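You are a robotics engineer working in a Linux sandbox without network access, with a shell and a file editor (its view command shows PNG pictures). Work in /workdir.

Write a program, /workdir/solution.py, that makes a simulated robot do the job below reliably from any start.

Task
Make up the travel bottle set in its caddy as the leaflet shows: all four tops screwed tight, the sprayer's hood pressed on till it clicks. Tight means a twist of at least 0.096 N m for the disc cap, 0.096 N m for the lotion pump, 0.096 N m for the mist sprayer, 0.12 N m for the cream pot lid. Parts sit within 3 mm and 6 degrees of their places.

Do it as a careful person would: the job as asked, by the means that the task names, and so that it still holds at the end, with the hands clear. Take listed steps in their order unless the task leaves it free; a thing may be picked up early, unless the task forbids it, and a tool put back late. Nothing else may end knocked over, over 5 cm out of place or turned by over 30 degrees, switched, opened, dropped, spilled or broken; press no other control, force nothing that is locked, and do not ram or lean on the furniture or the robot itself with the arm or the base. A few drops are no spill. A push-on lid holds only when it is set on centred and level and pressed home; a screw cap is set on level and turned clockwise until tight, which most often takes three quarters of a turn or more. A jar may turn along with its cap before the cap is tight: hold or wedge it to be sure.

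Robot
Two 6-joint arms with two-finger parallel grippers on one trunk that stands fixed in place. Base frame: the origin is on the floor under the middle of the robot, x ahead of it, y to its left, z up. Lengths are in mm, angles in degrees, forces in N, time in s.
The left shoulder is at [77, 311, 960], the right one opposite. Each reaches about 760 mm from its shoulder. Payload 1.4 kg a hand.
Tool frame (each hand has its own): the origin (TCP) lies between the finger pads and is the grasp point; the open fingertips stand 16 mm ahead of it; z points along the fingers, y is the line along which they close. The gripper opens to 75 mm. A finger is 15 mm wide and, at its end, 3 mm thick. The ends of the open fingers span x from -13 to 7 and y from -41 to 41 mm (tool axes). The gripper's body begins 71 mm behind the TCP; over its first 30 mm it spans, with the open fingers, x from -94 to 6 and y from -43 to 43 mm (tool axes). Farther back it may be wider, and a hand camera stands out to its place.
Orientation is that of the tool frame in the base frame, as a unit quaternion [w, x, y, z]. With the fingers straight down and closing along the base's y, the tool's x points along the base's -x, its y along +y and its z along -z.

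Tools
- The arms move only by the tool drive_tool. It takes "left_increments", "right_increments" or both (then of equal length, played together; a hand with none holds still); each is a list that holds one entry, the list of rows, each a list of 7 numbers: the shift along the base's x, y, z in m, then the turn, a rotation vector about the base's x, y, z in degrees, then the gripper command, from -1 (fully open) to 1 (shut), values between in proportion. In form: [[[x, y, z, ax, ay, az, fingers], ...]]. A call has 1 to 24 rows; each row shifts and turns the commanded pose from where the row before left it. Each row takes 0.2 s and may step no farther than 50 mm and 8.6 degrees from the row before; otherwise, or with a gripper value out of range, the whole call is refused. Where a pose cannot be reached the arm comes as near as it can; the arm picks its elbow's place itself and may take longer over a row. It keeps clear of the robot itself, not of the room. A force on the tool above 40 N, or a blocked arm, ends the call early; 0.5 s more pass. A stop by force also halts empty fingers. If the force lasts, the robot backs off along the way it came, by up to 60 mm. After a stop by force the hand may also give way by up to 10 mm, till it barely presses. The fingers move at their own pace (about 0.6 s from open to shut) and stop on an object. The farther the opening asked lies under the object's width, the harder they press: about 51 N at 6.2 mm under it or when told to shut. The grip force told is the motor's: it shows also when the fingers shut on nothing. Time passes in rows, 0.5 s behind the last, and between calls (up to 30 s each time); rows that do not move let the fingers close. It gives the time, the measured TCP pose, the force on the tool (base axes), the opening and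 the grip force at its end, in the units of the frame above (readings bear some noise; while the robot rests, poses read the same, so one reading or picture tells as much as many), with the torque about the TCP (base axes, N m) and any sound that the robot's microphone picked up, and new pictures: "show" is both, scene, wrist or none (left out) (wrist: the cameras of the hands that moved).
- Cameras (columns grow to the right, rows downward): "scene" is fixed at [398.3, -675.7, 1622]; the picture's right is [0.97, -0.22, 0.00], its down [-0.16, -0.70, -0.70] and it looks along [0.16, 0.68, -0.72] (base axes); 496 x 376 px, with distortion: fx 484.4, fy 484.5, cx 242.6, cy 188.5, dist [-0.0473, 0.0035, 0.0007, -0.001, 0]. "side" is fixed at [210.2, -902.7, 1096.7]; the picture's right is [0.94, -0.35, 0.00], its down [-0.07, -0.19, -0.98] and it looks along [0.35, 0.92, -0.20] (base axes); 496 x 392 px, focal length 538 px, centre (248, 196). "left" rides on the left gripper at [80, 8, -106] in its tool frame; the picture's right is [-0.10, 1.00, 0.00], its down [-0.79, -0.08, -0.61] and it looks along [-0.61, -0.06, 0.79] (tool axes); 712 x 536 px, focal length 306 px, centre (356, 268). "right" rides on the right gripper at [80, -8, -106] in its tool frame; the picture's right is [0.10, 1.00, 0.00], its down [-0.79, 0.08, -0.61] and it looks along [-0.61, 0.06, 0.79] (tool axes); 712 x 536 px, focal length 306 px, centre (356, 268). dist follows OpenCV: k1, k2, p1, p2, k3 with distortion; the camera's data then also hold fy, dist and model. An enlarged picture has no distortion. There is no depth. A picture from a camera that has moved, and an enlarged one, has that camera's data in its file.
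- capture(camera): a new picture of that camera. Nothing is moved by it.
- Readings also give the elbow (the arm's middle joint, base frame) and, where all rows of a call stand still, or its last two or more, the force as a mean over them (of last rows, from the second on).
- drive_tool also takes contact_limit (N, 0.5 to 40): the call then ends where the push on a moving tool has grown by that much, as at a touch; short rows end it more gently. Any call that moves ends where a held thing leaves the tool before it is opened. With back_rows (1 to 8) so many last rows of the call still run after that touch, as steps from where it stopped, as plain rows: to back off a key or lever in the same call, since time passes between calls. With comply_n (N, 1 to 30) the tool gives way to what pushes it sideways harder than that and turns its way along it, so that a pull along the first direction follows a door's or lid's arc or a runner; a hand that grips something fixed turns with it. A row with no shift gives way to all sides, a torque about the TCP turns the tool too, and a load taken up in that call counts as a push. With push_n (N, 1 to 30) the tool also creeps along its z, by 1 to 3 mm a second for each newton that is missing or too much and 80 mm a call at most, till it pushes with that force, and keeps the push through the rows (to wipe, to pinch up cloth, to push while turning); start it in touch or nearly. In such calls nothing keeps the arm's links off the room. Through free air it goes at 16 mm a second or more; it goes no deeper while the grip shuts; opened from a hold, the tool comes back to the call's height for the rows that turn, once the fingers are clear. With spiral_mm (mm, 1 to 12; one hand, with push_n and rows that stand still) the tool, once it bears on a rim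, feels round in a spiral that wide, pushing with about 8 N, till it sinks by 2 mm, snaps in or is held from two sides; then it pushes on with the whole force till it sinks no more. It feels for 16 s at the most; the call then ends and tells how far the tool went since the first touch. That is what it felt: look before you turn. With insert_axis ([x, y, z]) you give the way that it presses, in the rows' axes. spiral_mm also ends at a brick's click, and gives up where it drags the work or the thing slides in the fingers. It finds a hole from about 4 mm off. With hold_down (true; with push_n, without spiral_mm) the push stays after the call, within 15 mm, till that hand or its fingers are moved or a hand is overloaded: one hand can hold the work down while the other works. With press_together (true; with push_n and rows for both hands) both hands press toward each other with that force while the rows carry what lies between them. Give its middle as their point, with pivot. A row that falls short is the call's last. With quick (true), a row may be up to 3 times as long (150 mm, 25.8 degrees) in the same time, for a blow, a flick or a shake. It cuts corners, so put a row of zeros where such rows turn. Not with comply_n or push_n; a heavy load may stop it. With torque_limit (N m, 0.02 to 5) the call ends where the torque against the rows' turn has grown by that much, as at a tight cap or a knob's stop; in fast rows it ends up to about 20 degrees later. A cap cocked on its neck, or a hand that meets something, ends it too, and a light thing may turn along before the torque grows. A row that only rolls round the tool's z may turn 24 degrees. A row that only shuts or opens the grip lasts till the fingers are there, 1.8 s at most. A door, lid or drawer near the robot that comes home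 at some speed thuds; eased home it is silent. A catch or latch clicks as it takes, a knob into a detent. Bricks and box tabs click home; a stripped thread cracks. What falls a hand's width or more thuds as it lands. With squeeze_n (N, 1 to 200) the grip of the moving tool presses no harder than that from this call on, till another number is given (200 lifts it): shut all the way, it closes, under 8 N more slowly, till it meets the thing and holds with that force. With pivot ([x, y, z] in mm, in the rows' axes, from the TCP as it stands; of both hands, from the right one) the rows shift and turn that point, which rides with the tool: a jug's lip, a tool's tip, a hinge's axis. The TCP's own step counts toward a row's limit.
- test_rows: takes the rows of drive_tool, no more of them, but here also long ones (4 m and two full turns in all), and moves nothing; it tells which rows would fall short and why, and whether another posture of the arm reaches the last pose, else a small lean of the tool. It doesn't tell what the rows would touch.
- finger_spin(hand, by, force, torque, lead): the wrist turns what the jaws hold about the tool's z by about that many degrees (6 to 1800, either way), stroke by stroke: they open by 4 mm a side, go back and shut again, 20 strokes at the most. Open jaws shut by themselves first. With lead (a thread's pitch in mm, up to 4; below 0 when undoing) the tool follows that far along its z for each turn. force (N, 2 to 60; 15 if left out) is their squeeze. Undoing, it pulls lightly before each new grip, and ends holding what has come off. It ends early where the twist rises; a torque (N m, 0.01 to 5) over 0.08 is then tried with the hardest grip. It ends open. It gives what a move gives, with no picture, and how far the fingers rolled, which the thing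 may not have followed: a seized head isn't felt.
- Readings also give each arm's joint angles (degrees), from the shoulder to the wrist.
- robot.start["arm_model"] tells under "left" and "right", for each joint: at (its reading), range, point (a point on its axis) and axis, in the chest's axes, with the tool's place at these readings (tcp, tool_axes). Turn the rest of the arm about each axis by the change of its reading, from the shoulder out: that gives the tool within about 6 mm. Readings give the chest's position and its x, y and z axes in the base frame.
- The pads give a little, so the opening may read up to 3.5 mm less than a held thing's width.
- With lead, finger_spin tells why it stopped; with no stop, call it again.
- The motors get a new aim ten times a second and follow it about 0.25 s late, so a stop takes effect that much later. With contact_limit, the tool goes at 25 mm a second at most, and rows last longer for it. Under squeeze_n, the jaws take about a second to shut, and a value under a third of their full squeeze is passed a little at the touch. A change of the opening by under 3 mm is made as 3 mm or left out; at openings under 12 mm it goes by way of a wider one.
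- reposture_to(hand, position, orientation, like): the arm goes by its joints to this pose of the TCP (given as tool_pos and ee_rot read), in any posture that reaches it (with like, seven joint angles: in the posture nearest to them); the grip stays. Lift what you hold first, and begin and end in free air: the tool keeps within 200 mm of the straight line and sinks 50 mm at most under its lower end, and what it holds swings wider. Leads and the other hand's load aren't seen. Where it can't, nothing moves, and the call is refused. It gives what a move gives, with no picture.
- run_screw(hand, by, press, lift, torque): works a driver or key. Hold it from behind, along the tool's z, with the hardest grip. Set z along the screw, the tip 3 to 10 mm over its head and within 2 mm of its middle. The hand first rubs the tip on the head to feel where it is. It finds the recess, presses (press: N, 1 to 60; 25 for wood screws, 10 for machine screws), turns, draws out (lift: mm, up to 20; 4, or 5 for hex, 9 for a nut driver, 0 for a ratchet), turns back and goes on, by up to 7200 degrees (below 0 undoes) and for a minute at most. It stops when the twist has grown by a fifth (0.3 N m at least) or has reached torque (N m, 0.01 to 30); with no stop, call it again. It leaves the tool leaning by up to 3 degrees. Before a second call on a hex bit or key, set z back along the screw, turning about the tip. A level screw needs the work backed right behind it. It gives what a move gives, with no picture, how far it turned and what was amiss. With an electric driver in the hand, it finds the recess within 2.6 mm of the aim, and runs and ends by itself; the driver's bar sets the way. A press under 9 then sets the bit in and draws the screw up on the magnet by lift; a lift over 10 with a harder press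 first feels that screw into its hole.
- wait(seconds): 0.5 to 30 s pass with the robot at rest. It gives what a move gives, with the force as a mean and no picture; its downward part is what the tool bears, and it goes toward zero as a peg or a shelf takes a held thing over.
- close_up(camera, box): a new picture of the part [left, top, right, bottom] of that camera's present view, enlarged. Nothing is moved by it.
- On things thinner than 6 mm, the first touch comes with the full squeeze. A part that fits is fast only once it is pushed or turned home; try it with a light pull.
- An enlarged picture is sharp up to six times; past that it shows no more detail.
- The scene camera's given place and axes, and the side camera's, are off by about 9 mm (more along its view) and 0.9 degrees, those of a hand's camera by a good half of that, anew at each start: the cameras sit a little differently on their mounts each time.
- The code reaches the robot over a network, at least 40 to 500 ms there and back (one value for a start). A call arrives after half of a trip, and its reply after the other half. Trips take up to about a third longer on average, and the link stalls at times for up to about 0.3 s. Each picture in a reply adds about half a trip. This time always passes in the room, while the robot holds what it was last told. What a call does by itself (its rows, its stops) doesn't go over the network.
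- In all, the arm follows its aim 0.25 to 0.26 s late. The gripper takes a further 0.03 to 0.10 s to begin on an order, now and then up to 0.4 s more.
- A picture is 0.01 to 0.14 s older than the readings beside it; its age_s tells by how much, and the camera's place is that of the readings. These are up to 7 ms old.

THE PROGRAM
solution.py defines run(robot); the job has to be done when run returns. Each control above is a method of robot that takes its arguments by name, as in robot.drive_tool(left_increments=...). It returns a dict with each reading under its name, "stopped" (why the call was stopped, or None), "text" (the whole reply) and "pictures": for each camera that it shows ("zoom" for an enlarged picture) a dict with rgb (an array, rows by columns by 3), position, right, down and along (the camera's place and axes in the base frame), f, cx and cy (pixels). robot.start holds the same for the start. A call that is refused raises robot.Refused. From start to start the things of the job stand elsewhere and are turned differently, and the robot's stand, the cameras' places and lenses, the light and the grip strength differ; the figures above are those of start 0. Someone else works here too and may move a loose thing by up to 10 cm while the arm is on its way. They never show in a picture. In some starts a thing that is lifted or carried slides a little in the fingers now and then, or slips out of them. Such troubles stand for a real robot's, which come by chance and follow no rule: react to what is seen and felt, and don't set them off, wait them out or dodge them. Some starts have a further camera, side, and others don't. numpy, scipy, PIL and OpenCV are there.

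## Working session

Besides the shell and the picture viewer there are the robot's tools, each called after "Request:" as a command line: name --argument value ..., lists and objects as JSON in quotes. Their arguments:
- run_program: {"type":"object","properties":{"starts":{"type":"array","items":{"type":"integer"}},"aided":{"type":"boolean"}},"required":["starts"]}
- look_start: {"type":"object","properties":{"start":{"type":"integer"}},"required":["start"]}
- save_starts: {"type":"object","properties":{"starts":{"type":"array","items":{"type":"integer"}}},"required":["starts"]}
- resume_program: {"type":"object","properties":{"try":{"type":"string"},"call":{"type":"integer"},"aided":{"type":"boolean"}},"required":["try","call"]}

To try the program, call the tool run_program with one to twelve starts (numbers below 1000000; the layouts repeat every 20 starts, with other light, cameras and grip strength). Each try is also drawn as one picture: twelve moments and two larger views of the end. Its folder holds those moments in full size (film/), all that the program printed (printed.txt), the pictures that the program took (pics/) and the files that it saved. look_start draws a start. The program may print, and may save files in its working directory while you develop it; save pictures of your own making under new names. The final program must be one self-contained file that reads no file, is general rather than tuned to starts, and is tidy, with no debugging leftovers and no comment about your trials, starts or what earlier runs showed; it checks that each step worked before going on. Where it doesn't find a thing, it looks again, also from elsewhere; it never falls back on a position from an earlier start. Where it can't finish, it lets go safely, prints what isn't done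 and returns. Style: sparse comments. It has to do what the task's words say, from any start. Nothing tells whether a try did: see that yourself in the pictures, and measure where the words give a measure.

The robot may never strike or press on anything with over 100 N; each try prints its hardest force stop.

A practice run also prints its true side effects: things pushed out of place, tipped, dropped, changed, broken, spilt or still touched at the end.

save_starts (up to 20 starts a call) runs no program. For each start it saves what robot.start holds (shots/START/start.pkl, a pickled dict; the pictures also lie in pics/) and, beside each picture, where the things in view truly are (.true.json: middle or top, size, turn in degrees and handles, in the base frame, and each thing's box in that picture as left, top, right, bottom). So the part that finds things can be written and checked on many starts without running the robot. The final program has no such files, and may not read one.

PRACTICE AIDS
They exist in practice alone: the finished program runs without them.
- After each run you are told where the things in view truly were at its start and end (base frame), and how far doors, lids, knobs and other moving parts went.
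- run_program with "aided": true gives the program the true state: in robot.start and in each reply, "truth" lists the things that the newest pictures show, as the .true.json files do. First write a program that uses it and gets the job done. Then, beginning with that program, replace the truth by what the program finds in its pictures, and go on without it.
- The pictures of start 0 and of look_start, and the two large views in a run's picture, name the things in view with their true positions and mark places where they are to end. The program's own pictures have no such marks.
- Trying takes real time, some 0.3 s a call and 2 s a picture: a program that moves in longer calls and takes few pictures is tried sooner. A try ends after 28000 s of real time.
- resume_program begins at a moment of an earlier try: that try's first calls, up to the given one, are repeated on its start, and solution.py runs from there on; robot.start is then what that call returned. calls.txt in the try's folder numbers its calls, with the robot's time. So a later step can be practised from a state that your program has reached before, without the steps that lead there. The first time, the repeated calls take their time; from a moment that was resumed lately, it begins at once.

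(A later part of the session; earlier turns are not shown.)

```bash
cd /workdir && cat /tmp/dump.log | tail; ls runs | tail -8; wc -l src/*.py; cat src/a_geo.py src/b_models.py
```

```text
019_start7
020_start7
021_start0
021_start1
021_start2
021_start5
021_start6
021_start8
  239 src/a_geo.py
  156 src/b_models.py
  405 src/c_vision.py
  208 src/d_arm.py
  148 src/e_scene.py
  175 src/f_motion.py
  328 src/g_handle.py
  212 src/h_job.py
 1871 total
"""Makes up the travel bottle set: bottles and pot into the caddy, then the tops and the hood.

The hand cameras are fitted to the edges of the board and of the things on it. That places the
things, shows how a held thing sits in the fingers, and teaches each arm where it truly is.
Lengths are in mm and angles in degrees; poses are 4 x 4 matrices in the base frame.
"""
from functools import cache
from itertools import product, takewhile
from operator import itemgetter
from typing import NamedTuple

import cv2
import numpy as np
from scipy.linalg import block_diag
from scipy.spatial import ConvexHull
from scipy.spatial.transform import Rotation

UP = np.array([0.0, 0.0, 1.0])
first = itemgetter(0)


class Trouble(Exception):
    """A step that has not worked."""


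# ---------------------------------------------------------------- poses

def rot(vector):
    return Rotation.from_rotvec(np.array(vector, float), degrees=True).as_matrix()


def rotvec(R):
    return Rotation.from_matrix(R).as_rotvec(degrees=True)


def pose(place=(0, 0, 0), R=None):
    T = np.eye(4)
    T[:3, 3] = place
    if R is not None:
        T[:3, :3] = R
    return T


def upright(place, yaw=0.0):
    return pose(place, rot(UP * yaw))


def inv(T):
    return pose(-T[:3, :3].T @ T[:3, 3], T[:3, :3].T)


def apply(T, points):
    return np.asarray(points, float) @ T[:3, :3].T + T[:3, 3]


def nudged(T, d):
    """T shifted by d[:3] and turned about its own origin by d[3:]."""
    return pose(T[:3, 3] + d[:3], rot(d[3:]) @ T[:3, :3])


def gap(A, B):
    """The nudge that takes B to A."""
    return np.r_[A[:3, 3] - B[:3, 3], rotvec(A[:3, :3] @ B[:3, :3].T)]


def shifted(T, shift):
    return pose(T[:3, 3] + shift, T[:3, :3])


def turn_about(point, vector):
    R = rot(vector)
    return pose(point - R @ point, R)


def between(A, B, step=20.0, turn=5.0):
    """Even steps from A to B, without A."""
    d = gap(B, A)
    n = int(np.ceil(max(norm(d[:3]) / step, norm(d[3:]) / turn, 0.5)))
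    return [nudged(A, d * (k + 1) / n) for k in range(n)]


def yaw_of(T):
    return np.degrees(np.arctan2(T[1, 0] - T[0, 1], T[0, 0] + T[1, 1]))


def heading_of(T):
    """Where a hand points, by the line along which it closes."""
    return np.degrees(np.arctan2(-T[0, 1], T[1, 1]))


def lean_of(T):
    return np.degrees(np.arccos(np.clip(T[2, 2], -1, 1)))


def wrap(angle, period=360.0):
    return (angle + period / 2) % period - period / 2


def unit(v):
    return v / np.maximum(np.linalg.norm(v, axis=-1, keepdims=True), 1e-9)


def norm(v):
    return float(np.linalg.norm(v))


def grid(*axes):
    return np.stack(np.meshgrid(*axes, indexing='ij'), -1).reshape(-1, len(axes)).astype(float)


# ---------------------------------------------------------------- shapes

class Solid:
    """A convex lump with the name of its colour."""

    def __init__(self, corners, colour):
        self.corners = np.array(corners, float)
        hull = ConvexHull(self.corners)
        self.planes = hull.equations[np.unique(hull.equations.round(3), axis=0, return_index=True)[1]]
        self.faces, self.normals = self.corners[hull.simplices], hull.equations[:, :3]
        self.middle = self.corners.mean(0)
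        self.radius = np.linalg.norm(self.corners - self.middle, axis=1).max()
        self.colour = colour

    def distance(self, points):
        return (points @ self.planes[:, :3].T + self.planes[:, 3]).max(-1)

    def skin(self, spacing):
        """Points spread over the surface, and their normals."""
        a, b, c = self.faces.transpose(1, 0, 2)
        areas = np.cumsum(np.linalg.norm(np.cross(b - a, c - a), axis=1) / 2)
        k = np.arange(max(6, int(areas[-1] / spacing ** 2))) + 0.5
        face = np.searchsorted(areas, k / len(k) * areas[-1])
        s, t = np.sqrt(k * 0.7548777 % 1)[:, None], (k * 0.5698403 % 1)[:, None]
        return a[face] * (1 - s) + b[face] * s * (1 - t) + c[face] * s * t, self.normals[face]


class Shape:
    """Solids, and points on the edges that a camera can see of them.

    An edge point is: place, tangent, radius of its rounding (signed, for the side), the
    direction in which it faces, the least cosine with that direction, and a weight.
    """

    def __init__(self, step=2.5):
        self.step, self.solids, self.edges = step, [], np.zeros((0, 12))

    def points(self, P, T, radius=0.0, facing=(0, 0, 0), cosine=-1.0, weight=1.0):
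        rows = np.zeros((len(P), 12))
        rows[:, :3], rows[:, 3:6], rows[:, 6] = P, unit(np.asarray(T, float)), radius
        rows[:, 7:10], rows[:, 10], rows[:, 11] = facing, cosine, weight
        self.edges = np.vstack([self.edges, rows])

    def line(self, a, b, step=None, **options):
        a, b = np.array(a, float), np.array(b, float)
        n = max(2, int(norm(b - a) / (step or self.step)))
        self.points(a + np.outer((np.arange(n) + 0.5) / n, b - a), b - a, **options)

    def loop(self, corners, **options):
        for a, b in zip(corners, np.roll(corners, -1, axis=0)):
            self.line(a, b, **options)

    def circle(self, r, z):
        a = np.linspace(0, 2 * np.pi, max(16, int(4 * np.pi * r / self.step)), endpoint=False)
        out = np.c_[np.cos(a), np.sin(a), 0 * a]
        return r * out + z * UP, np.cross(UP, out), out

    def ring(self, r, z, **options):
        self.points(*self.circle(r, z)[:2], **options)

    def drum(self, r, z0, z1, colour, rounding=0.0, outline=True):
        """An upright cylinder; its upper rim may be rounded."""
        a = np.linspace(0, 2 * np.pi, 16, endpoint=False)
        levels = (r, z0), (r, z1 - rounding), (r - rounding, z1)
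        self.solids.append(Solid([(q * np.cos(t), q * np.sin(t), z) for t in a for q, z in levels], colour))
        for side in (1, -1) if outline else ():
            self.line((0, 0, z0 + 0.5), (0, 0, z1 - max(rounding, 0.5)), step=self.step / 2, radius=side * r)
            if rounding:
                P, tangents, out = self.circle(r - rounding, z1 - rounding)
                self.points(P, tangents, side * rounding, unit(out + UP), 0.7)

    def crease(self, r, z):
        """The near edge of a flat top."""
        P, tangents, out = self.circle(r, z)
        self.points(P, tangents, 0, unit(out + 0.3 * UP), 0.3, 0.5)

    def block(self, low, high, colour, rounding=0.0, outline=True):
        low, high = np.array(low, float), np.array(high, float)
        middle, half, axes = (low + high) / 2, (high - low) / 2 - rounding, np.eye(3)
        signs = grid((-1, 1), (-1, 1), (-1, 1))
        self.solids.append(Solid([middle + s * (half + rounding * e) for s in signs for e in axes], colour))
        for k in range(3) if outline else ():
            for i, j in grid((-1, 1), (-1, 1)):
                out = i * axes[k - 1] + j * axes[k - 2]
                a, b = middle + (out - axes[k]) * half, middle + (out + axes[k]) * half
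                if rounding:
                    for side in (rounding, -rounding):
                        self.line(a, b, radius=side, facing=unit(out), cosine=0.7)
                else:
                    self.line(a, b)

    def label(self, middle, facing, half_width, half_height, colour):
        middle, facing = np.array(middle, float), np.array(facing, float)
        side = np.cross(UP, facing) * half_width
        corners = np.array([middle + i * side + j * half_height * UP for i, j in ((-1, -1), (1, -1), (1, 1), (-1, 1))])
        self.loop(corners, facing=facing, cosine=0.25)
        self.solids.append(Solid(np.vstack([corners, corners - 0.1 * facing]), colour))

    def finish(self, spacing):
        """Spreads coloured spots over the outside."""
        skins = [s.skin(spacing) for s in self.solids]
        P, N = (np.vstack([skin[k] for skin in skins]) for k in (0, 1))
        colours = np.concatenate([[list(COLOURS).index(s.colour)] * len(skin[0]) for s, skin in zip(self.solids, skins)])
        outside = np.all([s.distance(P + 0.05 * N) > 0 for s in self.solids], axis=0)
        outside &= np.all([s.distance(P + 0.15 * N) > 0 for s in self.solids], axis=0)
        self.spots, self.normals, self.colours = P[outside], N[outside], colours[outside]
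        self.corners = np.vstack([s.corners for s in self.solids])
        self.middle = (self.corners.min(0) + self.corners.max(0)) / 2
        return self


def hidden(eye, points, placed_solids, shrink=0.45):
    """Which of the points lie behind one of the solids, given as (pose, solid)."""
    out = np.zeros(len(points), bool)
    rays = points - eye
    length2 = (rays ** 2).sum(1)
    for T, solid in placed_solids:
        to_middle = apply(T, solid.middle) - eye
        t = np.clip(rays @ to_middle / length2, 0, 1)
        miss2 = ((rays * t[:, None] - to_middle) ** 2).sum(1)
        near = np.flatnonzero((miss2 < (solid.radius - min(shrink, 0)) ** 2) & ~out)
        if len(near):
            normals = solid.planes[:, :3] @ T[:3, :3].T
            outside = normals @ (eye - T[:3, 3]) + solid.planes[:, 3] + shrink
            rate = rays[near] @ normals.T
            cross = -outside / np.where(np.abs(rate) < 1e-9, 1e-9, rate)
            enter = np.where(rate < 0, cross, 0).max(1)
            out[near] = np.maximum(enter, 0) < np.where(rate >= 0, cross, 1).min(1).clip(None, 1)
    return out


# ---------------------------------------------------------------- the things; each stands on its origin

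# Against the board: log red/green, log blue/green, log brightness; spread of hue and of brightness.
COLOURS = {
    'grey': (0.0, 0.0, -0.05, 0.035, 0.18), 'table': (0.21, -0.35, 0.3, 0.05, 0.25),
    'wood': (0.32, -0.47, -0.3, 0.06, 0.4), 'green': (-0.42, -0.47, -0.2, 0.07, 0.4),
    'orange': (0.5, -0.76, -0.1, 0.07, 0.4), 'blue': (-0.45, 0.31, -0.15, 0.06, 0.4),
    'pink': (0.42, 0.09, 0.0, 0.06, 0.4), 'sky': (-0.2, 0.14, 0.1, 0.04, 0.35),
    'white': (0.05, -0.1, 0.42, 0.04, 0.3), 'black': (0.0, -0.02, -1.15, 0.06, 0.3),
    'finger': (0.07, -0.13, -0.9, 0.07, 0.3),
}
WHITE = np.array([-0.04, -0.01, 4.5])  # the board's usual tones
BOARD = (150.0, 260.0, 8.0)
BLOCK_HEIGHT = 65.4
CADDY_FLOOR = 6.0
POCKETS = {'green': (96.0, 22.9, 33.8), 'orange': (32.0, 22.9, 33.8), 'blue': (-32.0, 22.9, 33.8),
           'pot': (-98.0, 26.9, 25.8)}
TUBE, TUBED = 60.0, ('pump', 'sprayer')


def square(x, y, half, z):
    return [(x + i * half, y + j * half, z) for i, j in ((-1, -1), (1, -1), (1, 1), (-1, 1))]


def board_shape():
    s = Shape(6.0)
    s.block((-BOARD[0], -BOARD[1], -BOARD[2]), (BOARD[0], BOARD[1], 0), 'grey', 3.85)
    return s.finish(25)


def block_shape():
    s = Shape(3.5)
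    s.block((-19.9, -67.4, 0), (19.9, 67.4, BLOCK_HEIGHT), 'wood')
    return s.finish(10)


def caddy_shape():
    s = Shape(3.0)
    s.block((-40, -135, 0), (40, 135, CADDY_FLOOR), 'wood', 1.5)
    for name, (y, half, top) in POCKETS.items():
        s.loop(square(0, y, half, top))
        s.loop(square(0, y, half - 3.2, top), weight=0.5)
        for low, high in zip(square(0, y, half, CADDY_FLOOR), square(0, y, half, top)):
            s.line(low, high)
        outer, inner = square(0, y, half, CADDY_FLOOR), square(0, y, half - 4, CADDY_FLOOR)
        for k in range(4):
            foot = np.array([outer[k - 1], outer[k], inner[k - 1], inner[k]])
            s.solids.append(Solid(np.vstack([foot, foot + (top - CADDY_FLOOR) * UP]), 'wood'))
        if name != 'pot':
            s.label((-half - 0.12, y, 19.2), (-1, 0, 0), 20, 6, name)
    return s.finish(9)


def flask_shape(colour, half, shoulder, neck, lip, bore, top, label):
    s = Shape()
    s.block((-half, -half, 0), (half, half, shoulder), colour, 4.3)
    s.drum(neck, shoulder + 1, top - 2, colour)
    s.drum(lip, shoulder, top, colour, outline=False)
    s.ring(lip, top, weight=0.5)
    s.ring(bore, top)
    for facing in np.array([(1, 0, 0), (-1, 0, 0), (0, 1, 0), (0, -1, 0)]):
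        s.label(facing * (half + 0.12) + UP * label[0], facing, *label[1:], 'white')
    return s.finish(6)


def bottle_shape(colour):
    return flask_shape(colour, 17.1, 74.5, 8.9, 8.2, 6.4, 88.8, (51.8, 12.6, 9.2))


def pot_shape():
    return flask_shape('pink', 21.05, 39.9, 17.2, 16.5, 15.0, 50.9, (28.7, 15.1, 7.6))


def cup_shape(colour, r, top, rounding):
    s = Shape()
    s.drum(r, 0, top, colour, rounding)
    s.ring(r, 0)
    return s


def lid_shape():
    s = cup_shape('white', 21.15, 16.4, 1.2)
    s.crease(20.1, 16.4)
    return s.finish(5)


def hood_shape():
    return cup_shape('sky', 13.0, 25.5, 2.0).finish(3.5)


def disc_shape():
    s = cup_shape('black', 12.8, 15, 0)
    s.drum(12.3, 15, 24, 'black', 2.5)
    s.drum(9.5, 24, 24.4, 'green', outline=False)
    s.crease(9.5, 24.4)
    return s.finish(3.5)


def collar_shape():
    s = cup_shape('white', 13.05, 16.6, 1.4)
    for side in (1.6, -1.6):
        s.line((0, 0, -TUBE + 2), (0, 0, -1), radius=side)
    return s


def pump_shape():
    s = collar_shape()
    s.drum(3.9, 16.6, 27.8, 'white')
    s.drum(8.47, 27.8, 36.2, 'orange', 1.4)
    s.ring(8.47, 27.8)
    s.block((-20, -3, 30), (-7, 3, 36), 'orange', 1.2)
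    return s.finish(3.0)


def sprayer_shape():
    s = collar_shape()
    s.drum(9.5, 16.6, 24.3, 'white', 2.0)
    s.drum(5.87, 24.3, 36.2, 'blue', 1.2)
    s.ring(5.87, 24.3)
    return s.finish(3.0)


# ---------------------------------------------------------------- the hand, in the tool's frame

@cache
def hand_solids(opening):
    """Fingers and body, as far as the hand's own camera sees them."""
    tip = [(x, y, 15.5) for x in (6.5, -7) for y in (-0.3, 2.2)]
    knee = [(x, y, -11) for x in (6.5, -31) for y in (0, 6.5)]
    root = [(x, y, z) for x, z in ((6.5, -54), (6.5, -63), (-72, -54), (-90, -63)) for y in (2.5, 25)]
    fingers = [Solid((np.array(part) + (0, opening / 2, 0)) * (1, side, 1), 'finger')
               for side in (1, -1) for part in (tip + knee, knee + root)]
    return fingers + [Solid(grid((-94, 7), (-47, 47), (-60, -100)), 'finger')]


@cache
def hand_points(opening, camera):
    """Points all over the hand, for keeping it clear of things."""
    fingers, body = hand_solids(opening)[:4], hand_solids(opening)[4]
    wrist = Solid(grid((-85, -5), (-40, 40), (-100, -200)), 'finger')
    eye = Solid(camera + grid((-12, 16), (-13, 13), (-16, 12)), 'finger')
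    stalk = Solid(np.vstack([camera + grid((-8, 8), (-10, 10), (-25, -8)), grid((-5,), (-10, 10), (-150, -115))]), 'finger')
    spacings = zip(fingers + [body, wrist, eye, stalk], (4, 8, 4, 8, 12, 25, 8, 15))
    return np.vstack([part for solid, spacing in spacings for part in (solid.skin(spacing)[0], solid.corners)])


def finger_shape(opening):
    s = Shape(2.0)
    lines = [((6, 2, 14), (6, 6.15, -9.4), 2), ((6.4, 7.4, -14.5), (6.4, 20.57, -46), 2),
             ((6, 0.3, 15.3), (6, 1.5, 15.3), 0.15), ((-10.05, -0.59, 13), (-49.1, 1.63, -30.75), 4)]
    for side in (1, -1):
        for a, b, step in lines if opening > 30 else lines[:3]:
            s.line(*(np.array([a, b]) + (0, opening * 0.5085, 0)) * (1, side, 1), step=step)
    return s
```

```bash
cd /workdir && cat src/c_vision.py src/d_arm.py
```

```text
# ---------------------------------------------------------------- pictures

class Picture:
    """A pinhole picture. Its camera's pose is kept apart, since that is what gets fitted."""

    def __init__(self, data):
        self.rgb, self.f, self.centre = data['rgb'], data['f'], np.array([data['cx'], data['cy']])
        if data.get('dist') is not None and np.any(data['dist']):
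            K = np.array([[data['f'], 0, data['cx']], [0, data.get('fy', data['f']), data['cy']], [0, 0, 1]])
            square_pixels = K.copy()
            square_pixels[1, 1] = self.f
            self.rgb = cv2.undistort(self.rgb, K, np.array(data['dist'], float), None, square_pixels)
        U, _, V = np.linalg.svd(np.c_[data['right'], data['down'], data['along']])
        self.given = pose(data['position'], U @ V)
        self.size = np.array(self.rgb.shape[1::-1])
        self.smooth = cv2.GaussianBlur(self.rgb.astype('f4'), (0, 0), 0.7)
        logs = np.log(cv2.GaussianBlur(self.smooth, (0, 0), 0.8) + 4)
        self.tones = np.dstack([logs[..., 0] - logs[..., 1], logs[..., 2] - logs[..., 1], logs.mean(2)])
        self.white, self.likeness = None, None

    def project(self, camera, points):
        local = (points - camera[:3, 3]) @ camera[:3, :3]
        depth = np.maximum(local[..., 2:], 1.0)
        return self.centre + self.f * local[..., :2] / depth, local[..., 2]

    def inside(self, pixels, margin=0):
        return ((pixels > margin) & (pixels < self.size - 1 - margin)).all(-1)

    def index(self, pixels):
        whole = np.clip(pixels, 0, self.size - 1).astype(int)
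        return whole[..., 1], whole[..., 0]

    def colours(self):
        """The log likelihood of each colour at each pixel."""
        if self.likeness is None:
            red, blue, bright = cv2.split(self.tones - self.white.astype('f4'))
            layers = []
            for r, b, level, hue_spread, spread in COLOURS.values():
                strength = np.clip((red * r + blue * b) / (r * r + b * b + 1e-6), 0.8, 1.35)
                d2 = ((red - strength * r) ** 2 + (blue - strength * b) ** 2) / hue_spread ** 2
                d2 += ((bright - level) / spread) ** 2
                layers.append(-2.5 * np.log1p(d2 / 4) - 0.5 * np.log(hue_spread * spread / 0.01))
            self.likeness = np.array(layers, 'f4')
        return self.likeness

    def edge_strength(self):
        """The picture's structure tensor, with strong and faint edges brought near each other."""
        gx, gy = (cv2.Sobel(self.smooth, -1, *order, scale=0.125) for order in ((1, 0), (0, 1)))
        tensor = np.dstack([(gx * gx).sum(2), (gx * gy).sum(2), (gy * gy).sum(2)])
        return cv2.GaussianBlur(tensor / (tensor[..., :1] + tensor[..., 2:] + 60), (0, 0), 1.0)

    def nearest_edges(self, camera, points, tangents, reach):
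        """For each point: the likeliest edge across it, the direction across, and how far to trust it."""
        pixels = self.project(camera, points)[0]
        along = unit(self.project(camera, points + 0.1 * tangents)[0] - pixels)
        across = np.c_[-along[:, 1], along[:, 0]]
        s = np.arange(-reach - 1.5, reach + 1.51, 0.5)
        profile = 0
        for shift in (-1.5, 0, 1.5):
            q = (pixels[:, None] + s[None, :, None] * across[:, None] + shift * along[:, None] - 0.5).astype('f4')
            profile = profile + cv2.remap(self.smooth, q[..., 0], q[..., 1], cv2.INTER_LINEAR,
                                          borderMode=cv2.BORDER_REPLICATE) / 3
        slope, s = np.linalg.norm(profile[:, 2:] - profile[:, :-2], axis=2), s[1:-1]
        middle = slope[:, 1:-1]
        peaks = (middle > slope[:, :-2]) & (middle >= slope[:, 2:]) & (middle > 3)
        merit = np.where(peaks, middle / (middle + 15) * np.exp(-(s[1:-1] / reach) ** 2), 0)
        rows, best = np.arange(len(points)), merit.argmax(1) + 1
        a, b, c = (slope[rows, best + k] for k in (-1, 0, 1))
        found = merit.max(1) > 0
        offset = np.where(found, s[best] + 0.25 * (a - c) / np.minimum(a - 2 * b + c, -1e-6), 0)
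        return pixels + offset[:, None] * across, across, np.where(found, b / (b + 10), 0)


def outline(eye, shape, T):
    """The shape's edge points as seen from the eye: places, tangents and weights."""
    E, R = shape.edges, T[:3, :3]
    P, tangents, facing, radius = apply(T, E[:, :3]), E[:, 3:6] @ R.T, E[:, 7:10] @ R.T, E[:, 6]
    view = eye - P
    square_on = view - (view * tangents).sum(1)[:, None] * tangents
    k = np.minimum(np.abs(radius) / np.maximum(np.linalg.norm(square_on, axis=1), 1e-6), 1)[:, None]
    out = np.sign(radius)[:, None] * unit(np.cross(tangents, square_on)) * np.sqrt(1 - k ** 2) + unit(square_on) * k
    seen = np.where(radius != 0, (out * facing).sum(1), (unit(view) * facing).sum(1)) >= E[:, 10]
    return (P + np.abs(radius)[:, None] * out)[seen], tangents[seen], E[seen, 11]


def seek(score, spread, rounds=9, tries=400, seed=0):
    """The nudge with the best score, by a shrinking cloud of random ones, and that score."""
    rng, spread = np.random.default_rng(seed), np.array(spread, float)
    mean, root, best = np.zeros(len(spread)), np.diag(spread), np.zeros(len(spread))
    for _ in range(rounds):
        cloud = np.vstack([best, mean, mean + rng.standard_normal((tries, len(root))) @ root])
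        scores = score(cloud)
        elite = cloud[np.argsort(-scores)[:tries // 12]]
        best, mean = elite[0], elite.mean(0)
        root = np.vstack([(elite - mean) * 1.15 / np.sqrt(len(elite)), np.diag(spread) * 0.01])
    return best, scores.max()


def scatter(points, origin, nudges):
    """The points under each of the nudges about the origin."""
    return (points - origin) @ rot(nudges[:, 3:]).transpose(0, 2, 1) + (origin + nudges[:, :3])[:, None]


# ---------------------------------------------------------------- the scene

# How far a thing may shift and turn, in the axes of what it rides on.
FIXED = (0.01,) * 6
STANDING = (2, 2, 0.02, 0.02, 0.02, 3)
SEATED = (0.6, 0.6, 0.1, 0.1, 0.1, 2)
THREADED = (0.2, 0.2, 1, 0.1, 0.1, 5)
PERCHED = (0.4, 0.4, 1.5, 1, 1, 1)
GRIPPED = (0.4, 0.15, 0.4, 0.2, 0.5, 0.2)
SLIPPED = (5, 0.4, 5, 1, 12, 1)


class Thing:
    """A rigid thing. It rides on its parent, a thing or an arm, give or take its slack.

    Its depth is how far it is sunk into its parent. The last picture showed as many of its edge
    points as its support says, and its match is the share of them that lay on an edge.
    """

    def __init__(self, name, shape, period=0):
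        self.name, self.shape, self.period = name, shape, period
        self.local, self.parent, self.slack, self.rest = None, None, STANDING, None
        self.match, self.support, self.depth = 0.0, 0, 0.0

    @property
    def T(self):
        return self.parent.T @ self.local if self.parent else self.local

    @property
    def place(self):
        return self.T[:3, 3]

    def put(self, T, parent=None, slack=STANDING, depth=0.0):
        self.parent, self.slack, self.rest, self.depth = parent, slack, None, depth
        self.move(T)

    def seat(self, parent, local, slack):
        """Puts it where it has to be on its parent; each fit begins from there."""
        self.parent, self.slack, self.rest, self.local = parent, slack, local, local

    def lose(self):
        self.local, self.parent, self.rest = None, None, None

    @property
    def known(self):
        return all(t.local is not None for t in self.line() if isinstance(t, Thing))

    def move(self, T):
        self.local = inv(self.parent.T) @ T if self.parent else T

    def freedom(self):
        """Its slack, as one nudge in each row."""
        return np.array(self.slack)[:, None] * np.kron(np.eye(2), self.parent.T[:3, :3].T if self.parent else np.eye(3))

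    def line(self):
        """This thing and all that it rides on."""
        if isinstance(self.parent, Thing):
            return [self] + self.parent.line()
        return [self, self.parent] if self.parent else [self]

    def solids(self):
        T = self.T
        return [(T, solid) for solid in self.shape.solids]


class Eye:
    """A camera that stands still."""

    def __init__(self, name, T, shift, turn):
        self.name, self.T, self.spread = name, T, np.diag(np.square([shift] * 3 + [turn] * 3, dtype=float))
        self.white, self.masks = WHITE, []

    @property
    def camera(self):
        return self.T

    def covariance(self):
        return self.spread

    def learn(self, expected, covariance):
        self.spread = covariance + np.diag(np.square([0.3] * 3 + [0.03] * 3))

    def solids(self):
        return self.masks


def rim(out, step=12):
    """Points round the board, so far outside its edge."""
    x, y = BOARD[0] + out, BOARD[1] + out
    along_x, along_y = np.arange(-BOARD[0] + 20, BOARD[0] - 19, step), np.arange(-BOARD[1] + 20, BOARD[1] - 19, step)
    z = (-BOARD[2] if out > 0 else 0,)
    return np.vstack([grid((-x, x), along_y, z), grid(along_x, (-y, y), z)])


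class View:
    """A picture by an eye (an arm or a still camera) of the things known so far."""

    def __init__(self, eye, picture, things):
        self.eye, self.picture, self.all = eye, picture, things
        self.tensor, self.picture.white = None, eye.white

    def freeze(self):
        """Keeps the view usable after its arm has moved on."""
        eye = Eye(self.eye.name, self.eye.camera, 1, 0.2)
        eye.white, eye.masks = self.eye.white, self.eye.solids() + (self.eye.held.solids() if self.eye.held else [])
        self.eye, self.all = eye, [t for t in self.all if not isinstance(t.parent, Arm)]
        return self

    @property
    def things(self):
        return [t for t in self.all if t.known]

    def edges(self, things):
        """The edge points of the things that nothing hides, and whose they are."""
        eye = self.eye.camera[:3, 3]
        parts = [outline(eye, t.shape, t.T) for t in things]
        P, tangents, weights = (np.concatenate([part[k] for part in parts]) for k in range(3))
        owner = np.repeat(np.arange(len(things)), [len(part[0]) for part in parts])
        pixels, depth = self.picture.project(self.eye.camera, P)
        keep = np.flatnonzero(self.picture.inside(pixels, 4) & (depth > 30))
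        keep = keep[~hidden(eye, P[keep], self.eye.solids(), -1.2)]
        keep = keep[~hidden(eye, P[keep], [s for t in self.things for s in t.solids()])]
        return P[keep], tangents[keep], weights[keep], owner[keep]

    def paint(self, without=()):
        """The colour (-1: unknown) and the depth that each pixel should have."""
        camera, picture = self.eye.camera, self.picture
        colour = np.full(picture.size[::-1], -1, 'i4')
        depth = np.full(picture.size[::-1], 1e4, 'f4')
        board = self.all[0]
        table = Solid(grid((-BOARD[0] - 35, BOARD[0] + 35), (-BOARD[1] - 35, BOARD[1] + 35), (-9, -8)), 'table')
        solids = [s for t in self.things[1:] if not any(w in t.line() for w in without) for s in t.solids()]
        solids += self.eye.solids()
        ranges = [1e4 if s.radius > 100 else norm(apply(T, s.middle) - camera[:3, 3]) for T, s in solids]
        order = [(1e4, (board.T, table)), (1e4, board.solids()[0])] + sorted(zip(ranges, solids), key=lambda r: -r[0])
        for far, (T, solid) in order:
            P = apply(T, solid.corners)
            if (picture.project(camera, P)[1] < 20).any():
                P = np.vstack([(P[:, None] * t + P[None] * (1 - t)).reshape(-1, 3) for t in np.linspace(0, 0.5, 10)])
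            pixels, z = picture.project(camera, P)
            if (z >= 20).sum() > 3:
                hull = cv2.convexHull(pixels[z >= 20].astype('i4'))
                cv2.fillConvexPoly(colour, hull, list(COLOURS).index(solid.colour))
                cv2.fillConvexPoly(depth, hull, 0.0 if solid.colour == 'finger' else far)
        return colour, depth

    def balance(self):
        """Takes the board's grey as the white point, where enough of it shows."""
        tones = self.picture.tones[self.paint()[0] == 0]
        tones = tones[np.abs(tones[:, :2] - self.eye.white[:2]).sum(1) < 0.3]
        if len(tones) > 1500:
            self.eye.white = np.median(tones, 0)
        self.picture.white, self.picture.likeness = self.eye.white, None

    def evidence(self, thing, most=400):
        """A function that rates poses (places, turns) of the thing by how well they explain the colours.

        It gives the sum over the spots in view, and the sum that a perfect match would give.
        """
        camera, picture, shape = self.eye.camera, self.picture, thing.shape
        colour, depth = self.paint([thing])
        likeness = picture.colours()
        ground = np.take_along_axis(likeness, np.maximum(colour, 0)[None], 0)[0]
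        ground = np.where(colour < 0, np.maximum(likeness.max(0) - 1.5, -4), np.maximum(ground, -4.5))
        ground = np.maximum(ground, likeness[list(COLOURS).index('grey')] - 1)
        gain = np.clip((likeness - ground) / 2.5, -1, 1)
        every = 1 + len(shape.spots) // most
        spots, normals, colours = shape.spots[::every], shape.normals[::every], shape.colours[::every]
        worth = np.where(colours == list(COLOURS).index('white'), 0.3, 1.0)

        def rate(places, turns):
            sums = []
            for k in range(0, len(places), 1500):
                R = turns[k:k + 1500].transpose(0, 2, 1)
                P = spots @ R + places[k:k + 1500, None]
                pixels, z = picture.project(camera, P)
                rays = camera[:3, 3] - P
                far = np.linalg.norm(rays, axis=2)
                v, u = picture.index(pixels)
                area = np.maximum((normals @ R * rays).sum(2) / far, 0) * worth
                area *= picture.inside(pixels) & (z > 30) & (far < depth[v, u] + 10)
                sums.append(np.c_[(area * gain[colours, v, u]).sum(1), area.sum(1)])
            return np.vstack(sums).T / (worth.sum() / 4)
        return rate

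    def share(self, thing):
        """How much of the thing is in view where it is taken to be, and how well that part matches in colour."""
        gain, most = self.evidence(thing)(thing.place[None], thing.T[None, :3, :3])[:, 0]
        return most, gain / max(most, 1e-3)

    def edge_merit(self, points, tangents, origin):
        """A function that rates nudges of the points by the edges under them."""
        camera, picture = self.eye.camera, self.picture
        if self.tensor is None:
            self.tensor = picture.edge_strength()
        along = unit(picture.project(camera, points + tangents)[0] - picture.project(camera, points)[0])
        a, b = -along[:, 1], along[:, 0]
        pattern = np.c_[a * a - b * b / 2, 3 * a * b, b * b - a * a / 2]

        def rate(nudges):
            v, u = picture.index(picture.project(camera, scatter(points, origin, nudges))[0])
            return (self.tensor[v, u] * pattern).sum(2).mean(1)
        return rate

    def aim(self, goes=1):
        """Moves the eye, within its doubt, to where colours and edges suit the scene best."""
< truncated lines 312-326 >
...e.covariance()).T

        def score(draws):
            pixels, z = picture.project(eye.camera, scatter(P, eye.T[:3, 3], -draws @ root))
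            colour = (suits[(colours, *picture.index(pixels))] * (picture.inside(pixels) & (z > 30))).mean(1)
            return 2 * colour + (edges(-draws @ root) if edges else 0) - 0.003 * (draws ** 2).sum(1)
        d = -max((seek(score, [1.3] * 6, 14, 700, seed) for seed in range(goes)), key=lambda found: found[1])[0] @ root
        eye.T = inv(shifted(turn_about(eye.T[:3, 3], d[3:]), d[:3])) @ eye.T

    def snap(self, thing, reach=2.0):
        """Moves the thing, within so many times its slack, to where colours and edges suit it best."""
        T, root = thing.T, reach * thing.freedom()
        middle = apply(T, thing.shape.middle) if thing.slack[4] > 1 else T[:3, 3]
        P, tangents, _, _ = self.edges([t for t in self.things if thing in t.line()])
        if len(P) < 12:
            return
        every = 1 + len(P) // 300
        colours, edges = self.evidence(thing), self.edge_merit(P[::every], tangents[::every], middle)

        def score(draws):
            nudges = draws @ root
            gain = colours(scatter(T[None, :3, 3], middle, nudges)[:, 0], rot(nudges[:, 3:]) @ T[:3, :3])[0]
            return gain + edges(nudges) - 0.01 * (draws ** 2).sum(1)
        d = seek(score, np.ones(6))[0] @ root
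        thing.move(shifted(turn_about(middle, d[3:]) @ T, d[:3]))

    def fit(self, expected, loose, reaches=(5, 3.5, 2.5, 2, 1.5)):
        """Fits the eye, expected at the given pose, and all things to the edges; gives the eye's covariance.

        Things that were left alone keep closer to their last places than the loose ones.
        """
        things, eye, picture = self.things, self.eye, self.picture
        nodes = [eye] + things
        rides = np.array([[node in t.line() for node in nodes] for t in things], float)
        rides[:, 0] -= 1
        roots = [t.freedom() * (1 if t in loose or t.rest is not None else 0.25) for t in things]
        prior = block_diag(*map(np.linalg.inv, [eye.covariance()] + [root.T @ root for root in roots]))
        total = np.r_[gap(eye.T, expected), np.zeros(6 * len(things))]
        for thing in things:
            thing.support, thing.match = 0, 0.0
        for reach in reaches:
            P, tangents, weights, owner = self.edges(things)
            if not len(P):
                return eye.covariance()
            camera, origins = eye.camera, np.array([node.T[:3, 3] for node in nodes])
            pixels, depth = picture.project(camera, P)
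            target, across, trust = picture.nearest_edges(camera, P, tangents, reach)
            depthwise = -(across * (pixels - picture.centre)).sum(1) / picture.f
            slope = (np.c_[across, depthwise] * (picture.f / depth)[:, None]) @ camera[:3, :3].T
            lever = np.radians(np.cross(P[:, None] - origins, slope[:, None]))
            J = (np.concatenate([slope[:, None] + 0 * lever, lever], 2) * rides[owner][:, :, None]).reshape(len(P), -1)
            miss, step = ((pixels - target) * across).sum(1), np.zeros(len(prior))
            trust *= weights / (0.6 + (0.25 * picture.f / depth) ** 2) * (1.5 / reach) ** 2
            for _ in range(4):
                w = trust / (1 + ((miss + J @ step) * 3.5 / reach) ** 2)
                H = prior + J.T @ (J * w[:, None])
                step = -np.linalg.solve(H, J.T @ (w * miss) + prior @ total)
            total += step
            poses = [nudged(t.T, step[6 * k + 6:6 * k + 12]) for k, t in enumerate(things)]
            for thing, local in zip(things, [inv(t.parent.T) @ T if t.parent else T for t, T in zip(things, poses)]):
                thing.local = local
            eye.T = nudged(eye.T, step[:6])
        close = (np.abs(miss + J @ step) < 0.65 * reach) & (trust > 0)
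        for k, thing in enumerate(things):
            thing.support = int((owner == k).sum())
            thing.match = close[owner == k].sum() / max(thing.support, 1)
        return np.linalg.inv(H)[:6, :6]

    def match(self):
        """How well the last fit suited all that the eye does not carry."""
        still = [t for t in self.things if self.eye not in t.line()]
        return (sum(t.match * t.support for t in still) + 14) / (sum(t.support for t in still) + 20)

    def state(self):
        return self.eye.T, [(t.local, t.match, t.support) for t in self.all]

    def restore(self, state):
        self.eye.T = state[0]
        for thing, was in zip(self.all, state[1]):
            thing.local, thing.match, thing.support = was


# ---------------------------------------------------------------- the arms

UPPER_ARM, FOREARM, WRIST_LINK, WRIST_TO_TOOL = 264.0, 252.2, 73.9, np.array([44.6, 0.0, 166.1])
LOWEST = np.array([-140, -50, 36, -82, -80, -112])  # the elbow is kept well bent
HIGHEST = np.array([140, 110, 165, 82, 80, 112])
FRICTION = np.array([0.11, 0.47, 0.03, 0.14, 0.18, 0.13])  # degrees by which a joint trails
STIFFNESS = np.radians([80, 80, 80, 10, 10, 10])  # N m per degree


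def hand_turn(heading, tilt):
    """Fingers down, then tilted forward and headed; they close level."""
    return rot(UP * heading) @ rot((0, -tilt, 0)) @ np.diag([-1.0, 1.0, -1.0])


def posture(shoulder, T):
    """Joint angles, joint axes and a point on each, for a pose of the tool."""
    R = T[:3, :3]
    wrist = T[:3, 3] - R @ WRIST_TO_TOOL
    heading = np.arctan2(wrist[1] - shoulder[1], wrist[0] - shoulder[0])
    out = np.array([np.cos(heading), np.sin(heading), 0])
    side = np.array([-out[1], out[0], 0])
    link = unit(R[:, 2] - R[:, 2] @ side * side)
    knuckle, hinge = wrist - WRIST_LINK * link, shoulder + 20 * out
    r, z = (knuckle - hinge) @ out, (knuckle - hinge)[2]
    bend = np.arccos(np.clip((r * r + z * z - UPPER_ARM ** 2 - FOREARM ** 2) / (2 * UPPER_ARM * FOREARM), -1, 1))
    rise = np.arctan2(z, r) + np.arctan2(FOREARM * np.sin(bend), UPPER_ARM + FOREARM * np.cos(bend))
    elbow = hinge + UPPER_ARM * (np.cos(rise) * out + np.sin(rise) * UP)
    pitch, swing = np.arctan2(link @ out, -link[2]), np.cross(link, side)
    angles = np.degrees([heading, np.pi / 2 - rise, bend, np.pi / 2 + rise - bend - pitch,
                         np.arcsin(R[:, 2] @ side), np.arctan2(R[:, 1] @ swing, -R[:, 0] @ swing)])
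    angles += (0, 0, 13.8, -13.8, 0, 0)
    return angles, np.array([UP, side, side, side, swing, R[:, 2]]), np.array([shoulder, hinge, elbow, knuckle, wrist, wrist])


def bent(T, axes, points, angles):
    for R, point in zip(rot(axes * angles[:, None])[::-1], points[::-1]):
        T = pose(point - R @ point, R) @ T
    return T


def levers(place, axes, points):
    """Takes a force (N) and a torque (N m) at the place to the joints' torques."""
    return np.c_[np.cross(axes, place - points) / 1000, axes]


class Arm:
    """One arm with its camera. T is where the tool truly is, by a model of how the readings err.

    The model's terms: joint offsets, the base's pose, sag, backlash, the tool's pose, and a rest
    that fades as the arm moves on.
    """

    USUAL = np.r_[np.zeros(12), 0.03, 0.18, 0.31, 0.2, -0.13, -0.08, np.zeros(12)]
    SPREAD = np.r_[0.7, 1.2, 1.5, 3.5, 1.8, 3, 25, 25, 25, 0.6, 0.6, 1.5, 0.04, 0.1, 0.12, 0.4, 0.03, 0.04,
                   2, 1, 2.5, 0.3, 0.3, 0.3, 0.5, 0.5, 0.5, 0.1, 0.1, 0.1]

    def __init__(self, robot, name):
        self.robot, self.name, self.sign = robot, name, 1 if name == 'left' else -1
        self.shoulder = np.array(robot.start['chest position']) + (60, 300 * self.sign, 0)
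        self.terms, self.terms_cov = self.USUAL.copy(), np.diag(self.SPREAD ** 2)
        self.play, self.reading, self.held, self.heard = np.zeros(6), None, None, ''
        self.white = WHITE
        self.note(robot.start)
        self.mount = self.given_mount = inv(self.reading) @ Picture(robot.start['pictures'][name]).given
        self.grip, self.command = self.opening, self.reading
        self.lead, self.droop = np.zeros(6), np.zeros(6)

    @property
    def camera(self):
        return self.T @ self.mount

    def solids(self):
        return [(self.T, solid) for solid in hand_solids(round(self.opening))]

    def points(self, opening=None):
        return hand_points(round(self.opening if opening is None else opening), tuple(self.mount[:3, 3].round()))

    def model(self, reading, play):
        """The true pose for a reading, and its slope in the model's terms."""
        _, axes, points = posture(self.shoulder, reading)
        place, x = reading[:3, 3], self.terms
        weights = [((points[1] + points[2]) / 2, 1.0), ((points[2] + points[3]) / 2, 0.8),
                   ((points[3] + points[4]) / 2, 0.4), (0.55 * points[4] + 0.45 * place, 1.0)]
        load = np.array([sum(np.cross(at - points[j], -0.00981 * mass * UP) @ axes[j] for at, mass in weights[j - 1:])
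                         for j in range(1, 5)])
        offsets = x[:6] + np.r_[0, load * x[12:16], 0] + (play[0] * x[16], 0, 0, 0, play[4] * x[17], 0)
        T = bent(reading @ pose(x[18:21], rot(x[21:24])), axes, points, offsets)
        T = nudged(shifted(turn_about(self.shoulder, x[9:12]) @ T, x[6:9]), x[24:])
        J = np.vstack([np.radians(np.cross(axes, place - points)).T, axes.T])
        base = np.eye(6)
        base[:3, 3:] = np.radians(np.cross(np.eye(3), place - self.shoulder)).T
        return T, np.c_[J, base, J[:, 1:5] * load, (J * play)[:, [0, 4]], np.kron(np.eye(2), T[:3, :3]), np.eye(6)]

    def reading_for(self, T, play=None, rounds=3):
        reading = nudged(T, gap(self.reading, self.T))
        for _ in range(rounds):
            reading = nudged(reading, gap(T, self.model(reading, self.play if play is None else play)[0]))
        return reading

    def played(self, play, a, b):
        return np.clip(play + (posture(self.shoulder, b)[0] - posture(self.shoulder, a)[0]) / 0.15, -1, 1)

    def room(self, T):
        """Degrees to the nearest joint's limit at this pose; below 0 it is out of reach."""
        angles = posture(self.shoulder, self.reading_for(T, rounds=1))[0]
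        return min((angles - LOWEST).min(), (HIGHEST - angles).min())

    def covariance(self):
        return self.slope @ self.terms_cov @ self.slope.T

    def loosen(self, keep, extra=0.0):
        self.terms[24:] *= keep
        self.terms_cov[24:] *= keep
        self.terms_cov[:, 24:] *= keep
        self.terms_cov[24:, 24:] += np.diag(self.SPREAD[24:] ** 2 * (1 - keep ** 2 + extra ** 2))

    def learn(self, expected, covariance):
        """Takes T, as a picture has placed it, into the model."""
        seen, before = self.T, self.covariance()
        gain = self.terms_cov @ self.slope.T @ np.linalg.inv(before)
        for _ in range(3):
            self.terms += gain @ gap(seen, self.model(self.reading, self.play)[0])
        self.terms_cov -= gain @ (before - covariance) @ gain.T
        self.terms_cov = (self.terms_cov + self.terms_cov.T) / 2
        self.loosen(1.0, 0.3)
        self.T, self.slope = self.model(self.reading, self.play)

    def note(self, reply):
        w, x, y, z = reply[self.name + '_ee_rot']
        reading = pose(reply[self.name + '_tool_pos'], Rotation.from_quat([x, y, z, w]).as_matrix())
        if self.reading is not None:
            d = gap(reading, self.reading)
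            self.play = self.played(self.play, self.reading, reading)
            self.loosen(np.exp(-(norm(d[:3]) + 3 * norm(d[3:])) / 120))
        self.reading, self.opening = reading, reply[self.name + '_opening']
        self.twist, self.heard = reply[self.name + '_ft_torque'][2], str(reply.get('heard') or '')
        self.T, self.slope = self.model(reading, self.play)

    def picture(self):
        """A picture by the hand's camera, once the arm has come to rest."""
        for _ in range(4):
            picture = Picture(self.robot.capture(camera=self.name)['pictures'][self.name])
            d = gap(picture.given, self.reading @ self.given_mount)
            if norm(d[:3]) < 1.2 and norm(d[3:]) < 0.3:
                break
            self.note(self.robot.wait(seconds=0.5))
        return picture

    def lag(self):
        """How far each joint is held back from its command, beyond friction and droop."""
        lag = posture(self.shoulder, self.command)[0] - posture(self.shoulder, self.reading)[0]
        return lag - self.lead * FRICTION - self.droop

    def drive(self, commands, **options):
        fingers = float(np.clip(1 - self.grip / 37.5, -1, 1))
        stops = [self.command] + commands
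        commands = [T for a, b in zip(stops, commands) for T in between(a, b, 45, 8)] + commands[-1:] * 2
        for k in range(0, len(commands), 24):
            part = commands[k:k + 24]
            rows = [[*map(float, gap(b, a) / (1000, 1000, 1000, 1, 1, 1)), fingers]
                    for a, b in zip([self.command] + part, part)]
            reply = self.robot.drive_tool(**{self.name + '_increments': [rows]}, **options)
            self.note(reply)
            self.command = part[-1]
            if reply['stopped'] or 'out of reach' in reply['text']:
                self.command, self.lead = self.reading, np.zeros(6)
                return reply['stopped'] or 'out of reach'
        return None

    def follow(self, path, push=None):
        """Moves the tool through true poses, exerting a force and torque at each if given."""
        commands, reading, play = [], self.reading, self.play
        for k, T in enumerate(path):
            before = posture(self.shoulder, reading)[0]
            play = self.played(play, reading, self.reading_for(T, play, 1))
            reading = self.reading_for(T, play)
            angles, axes, points = posture(self.shoulder, reading)
            self.lead = np.clip(self.lead + (angles - before) / 0.08, -1, 1)
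            offsets = self.lead * FRICTION + self.droop
            if push is not None:
                offsets = offsets + levers(reading[:3, 3], axes, points) @ push[k] / STIFFNESS
            commands.append(bent(reading, axes, points, offsets))
        return self.drive(commands)

    def glide(self, path):
        """Moves through free air, which shows how the arm droops."""
        stopped = self.follow(path)
        if stopped:
            raise Trouble(f'the {self.name} arm was stopped: {stopped}')
        if np.abs(self.lag()).max() < 1.5:
            self.droop = self.droop + 0.5 * self.lag()

    def settle(self, T, shift=0.8, turn=0.6, tries=6):
        for _ in range(tries):
            d = gap(T, self.T)
            if norm(d[:3] * (1, 1, 0.6)) < shift and norm(d[3:]) < turn:
                break
            self.glide(between(self.T, T, 10, 3))

    def fingers(self, opening, squeeze=None):
        self.grip = opening
        self.drive([self.command] * (4 if squeeze else 1), **({'squeeze_n': squeeze} if squeeze else {}))

    def relax(self):
        """Takes the load off what the hand touches."""
        self.follow([self.T])
```

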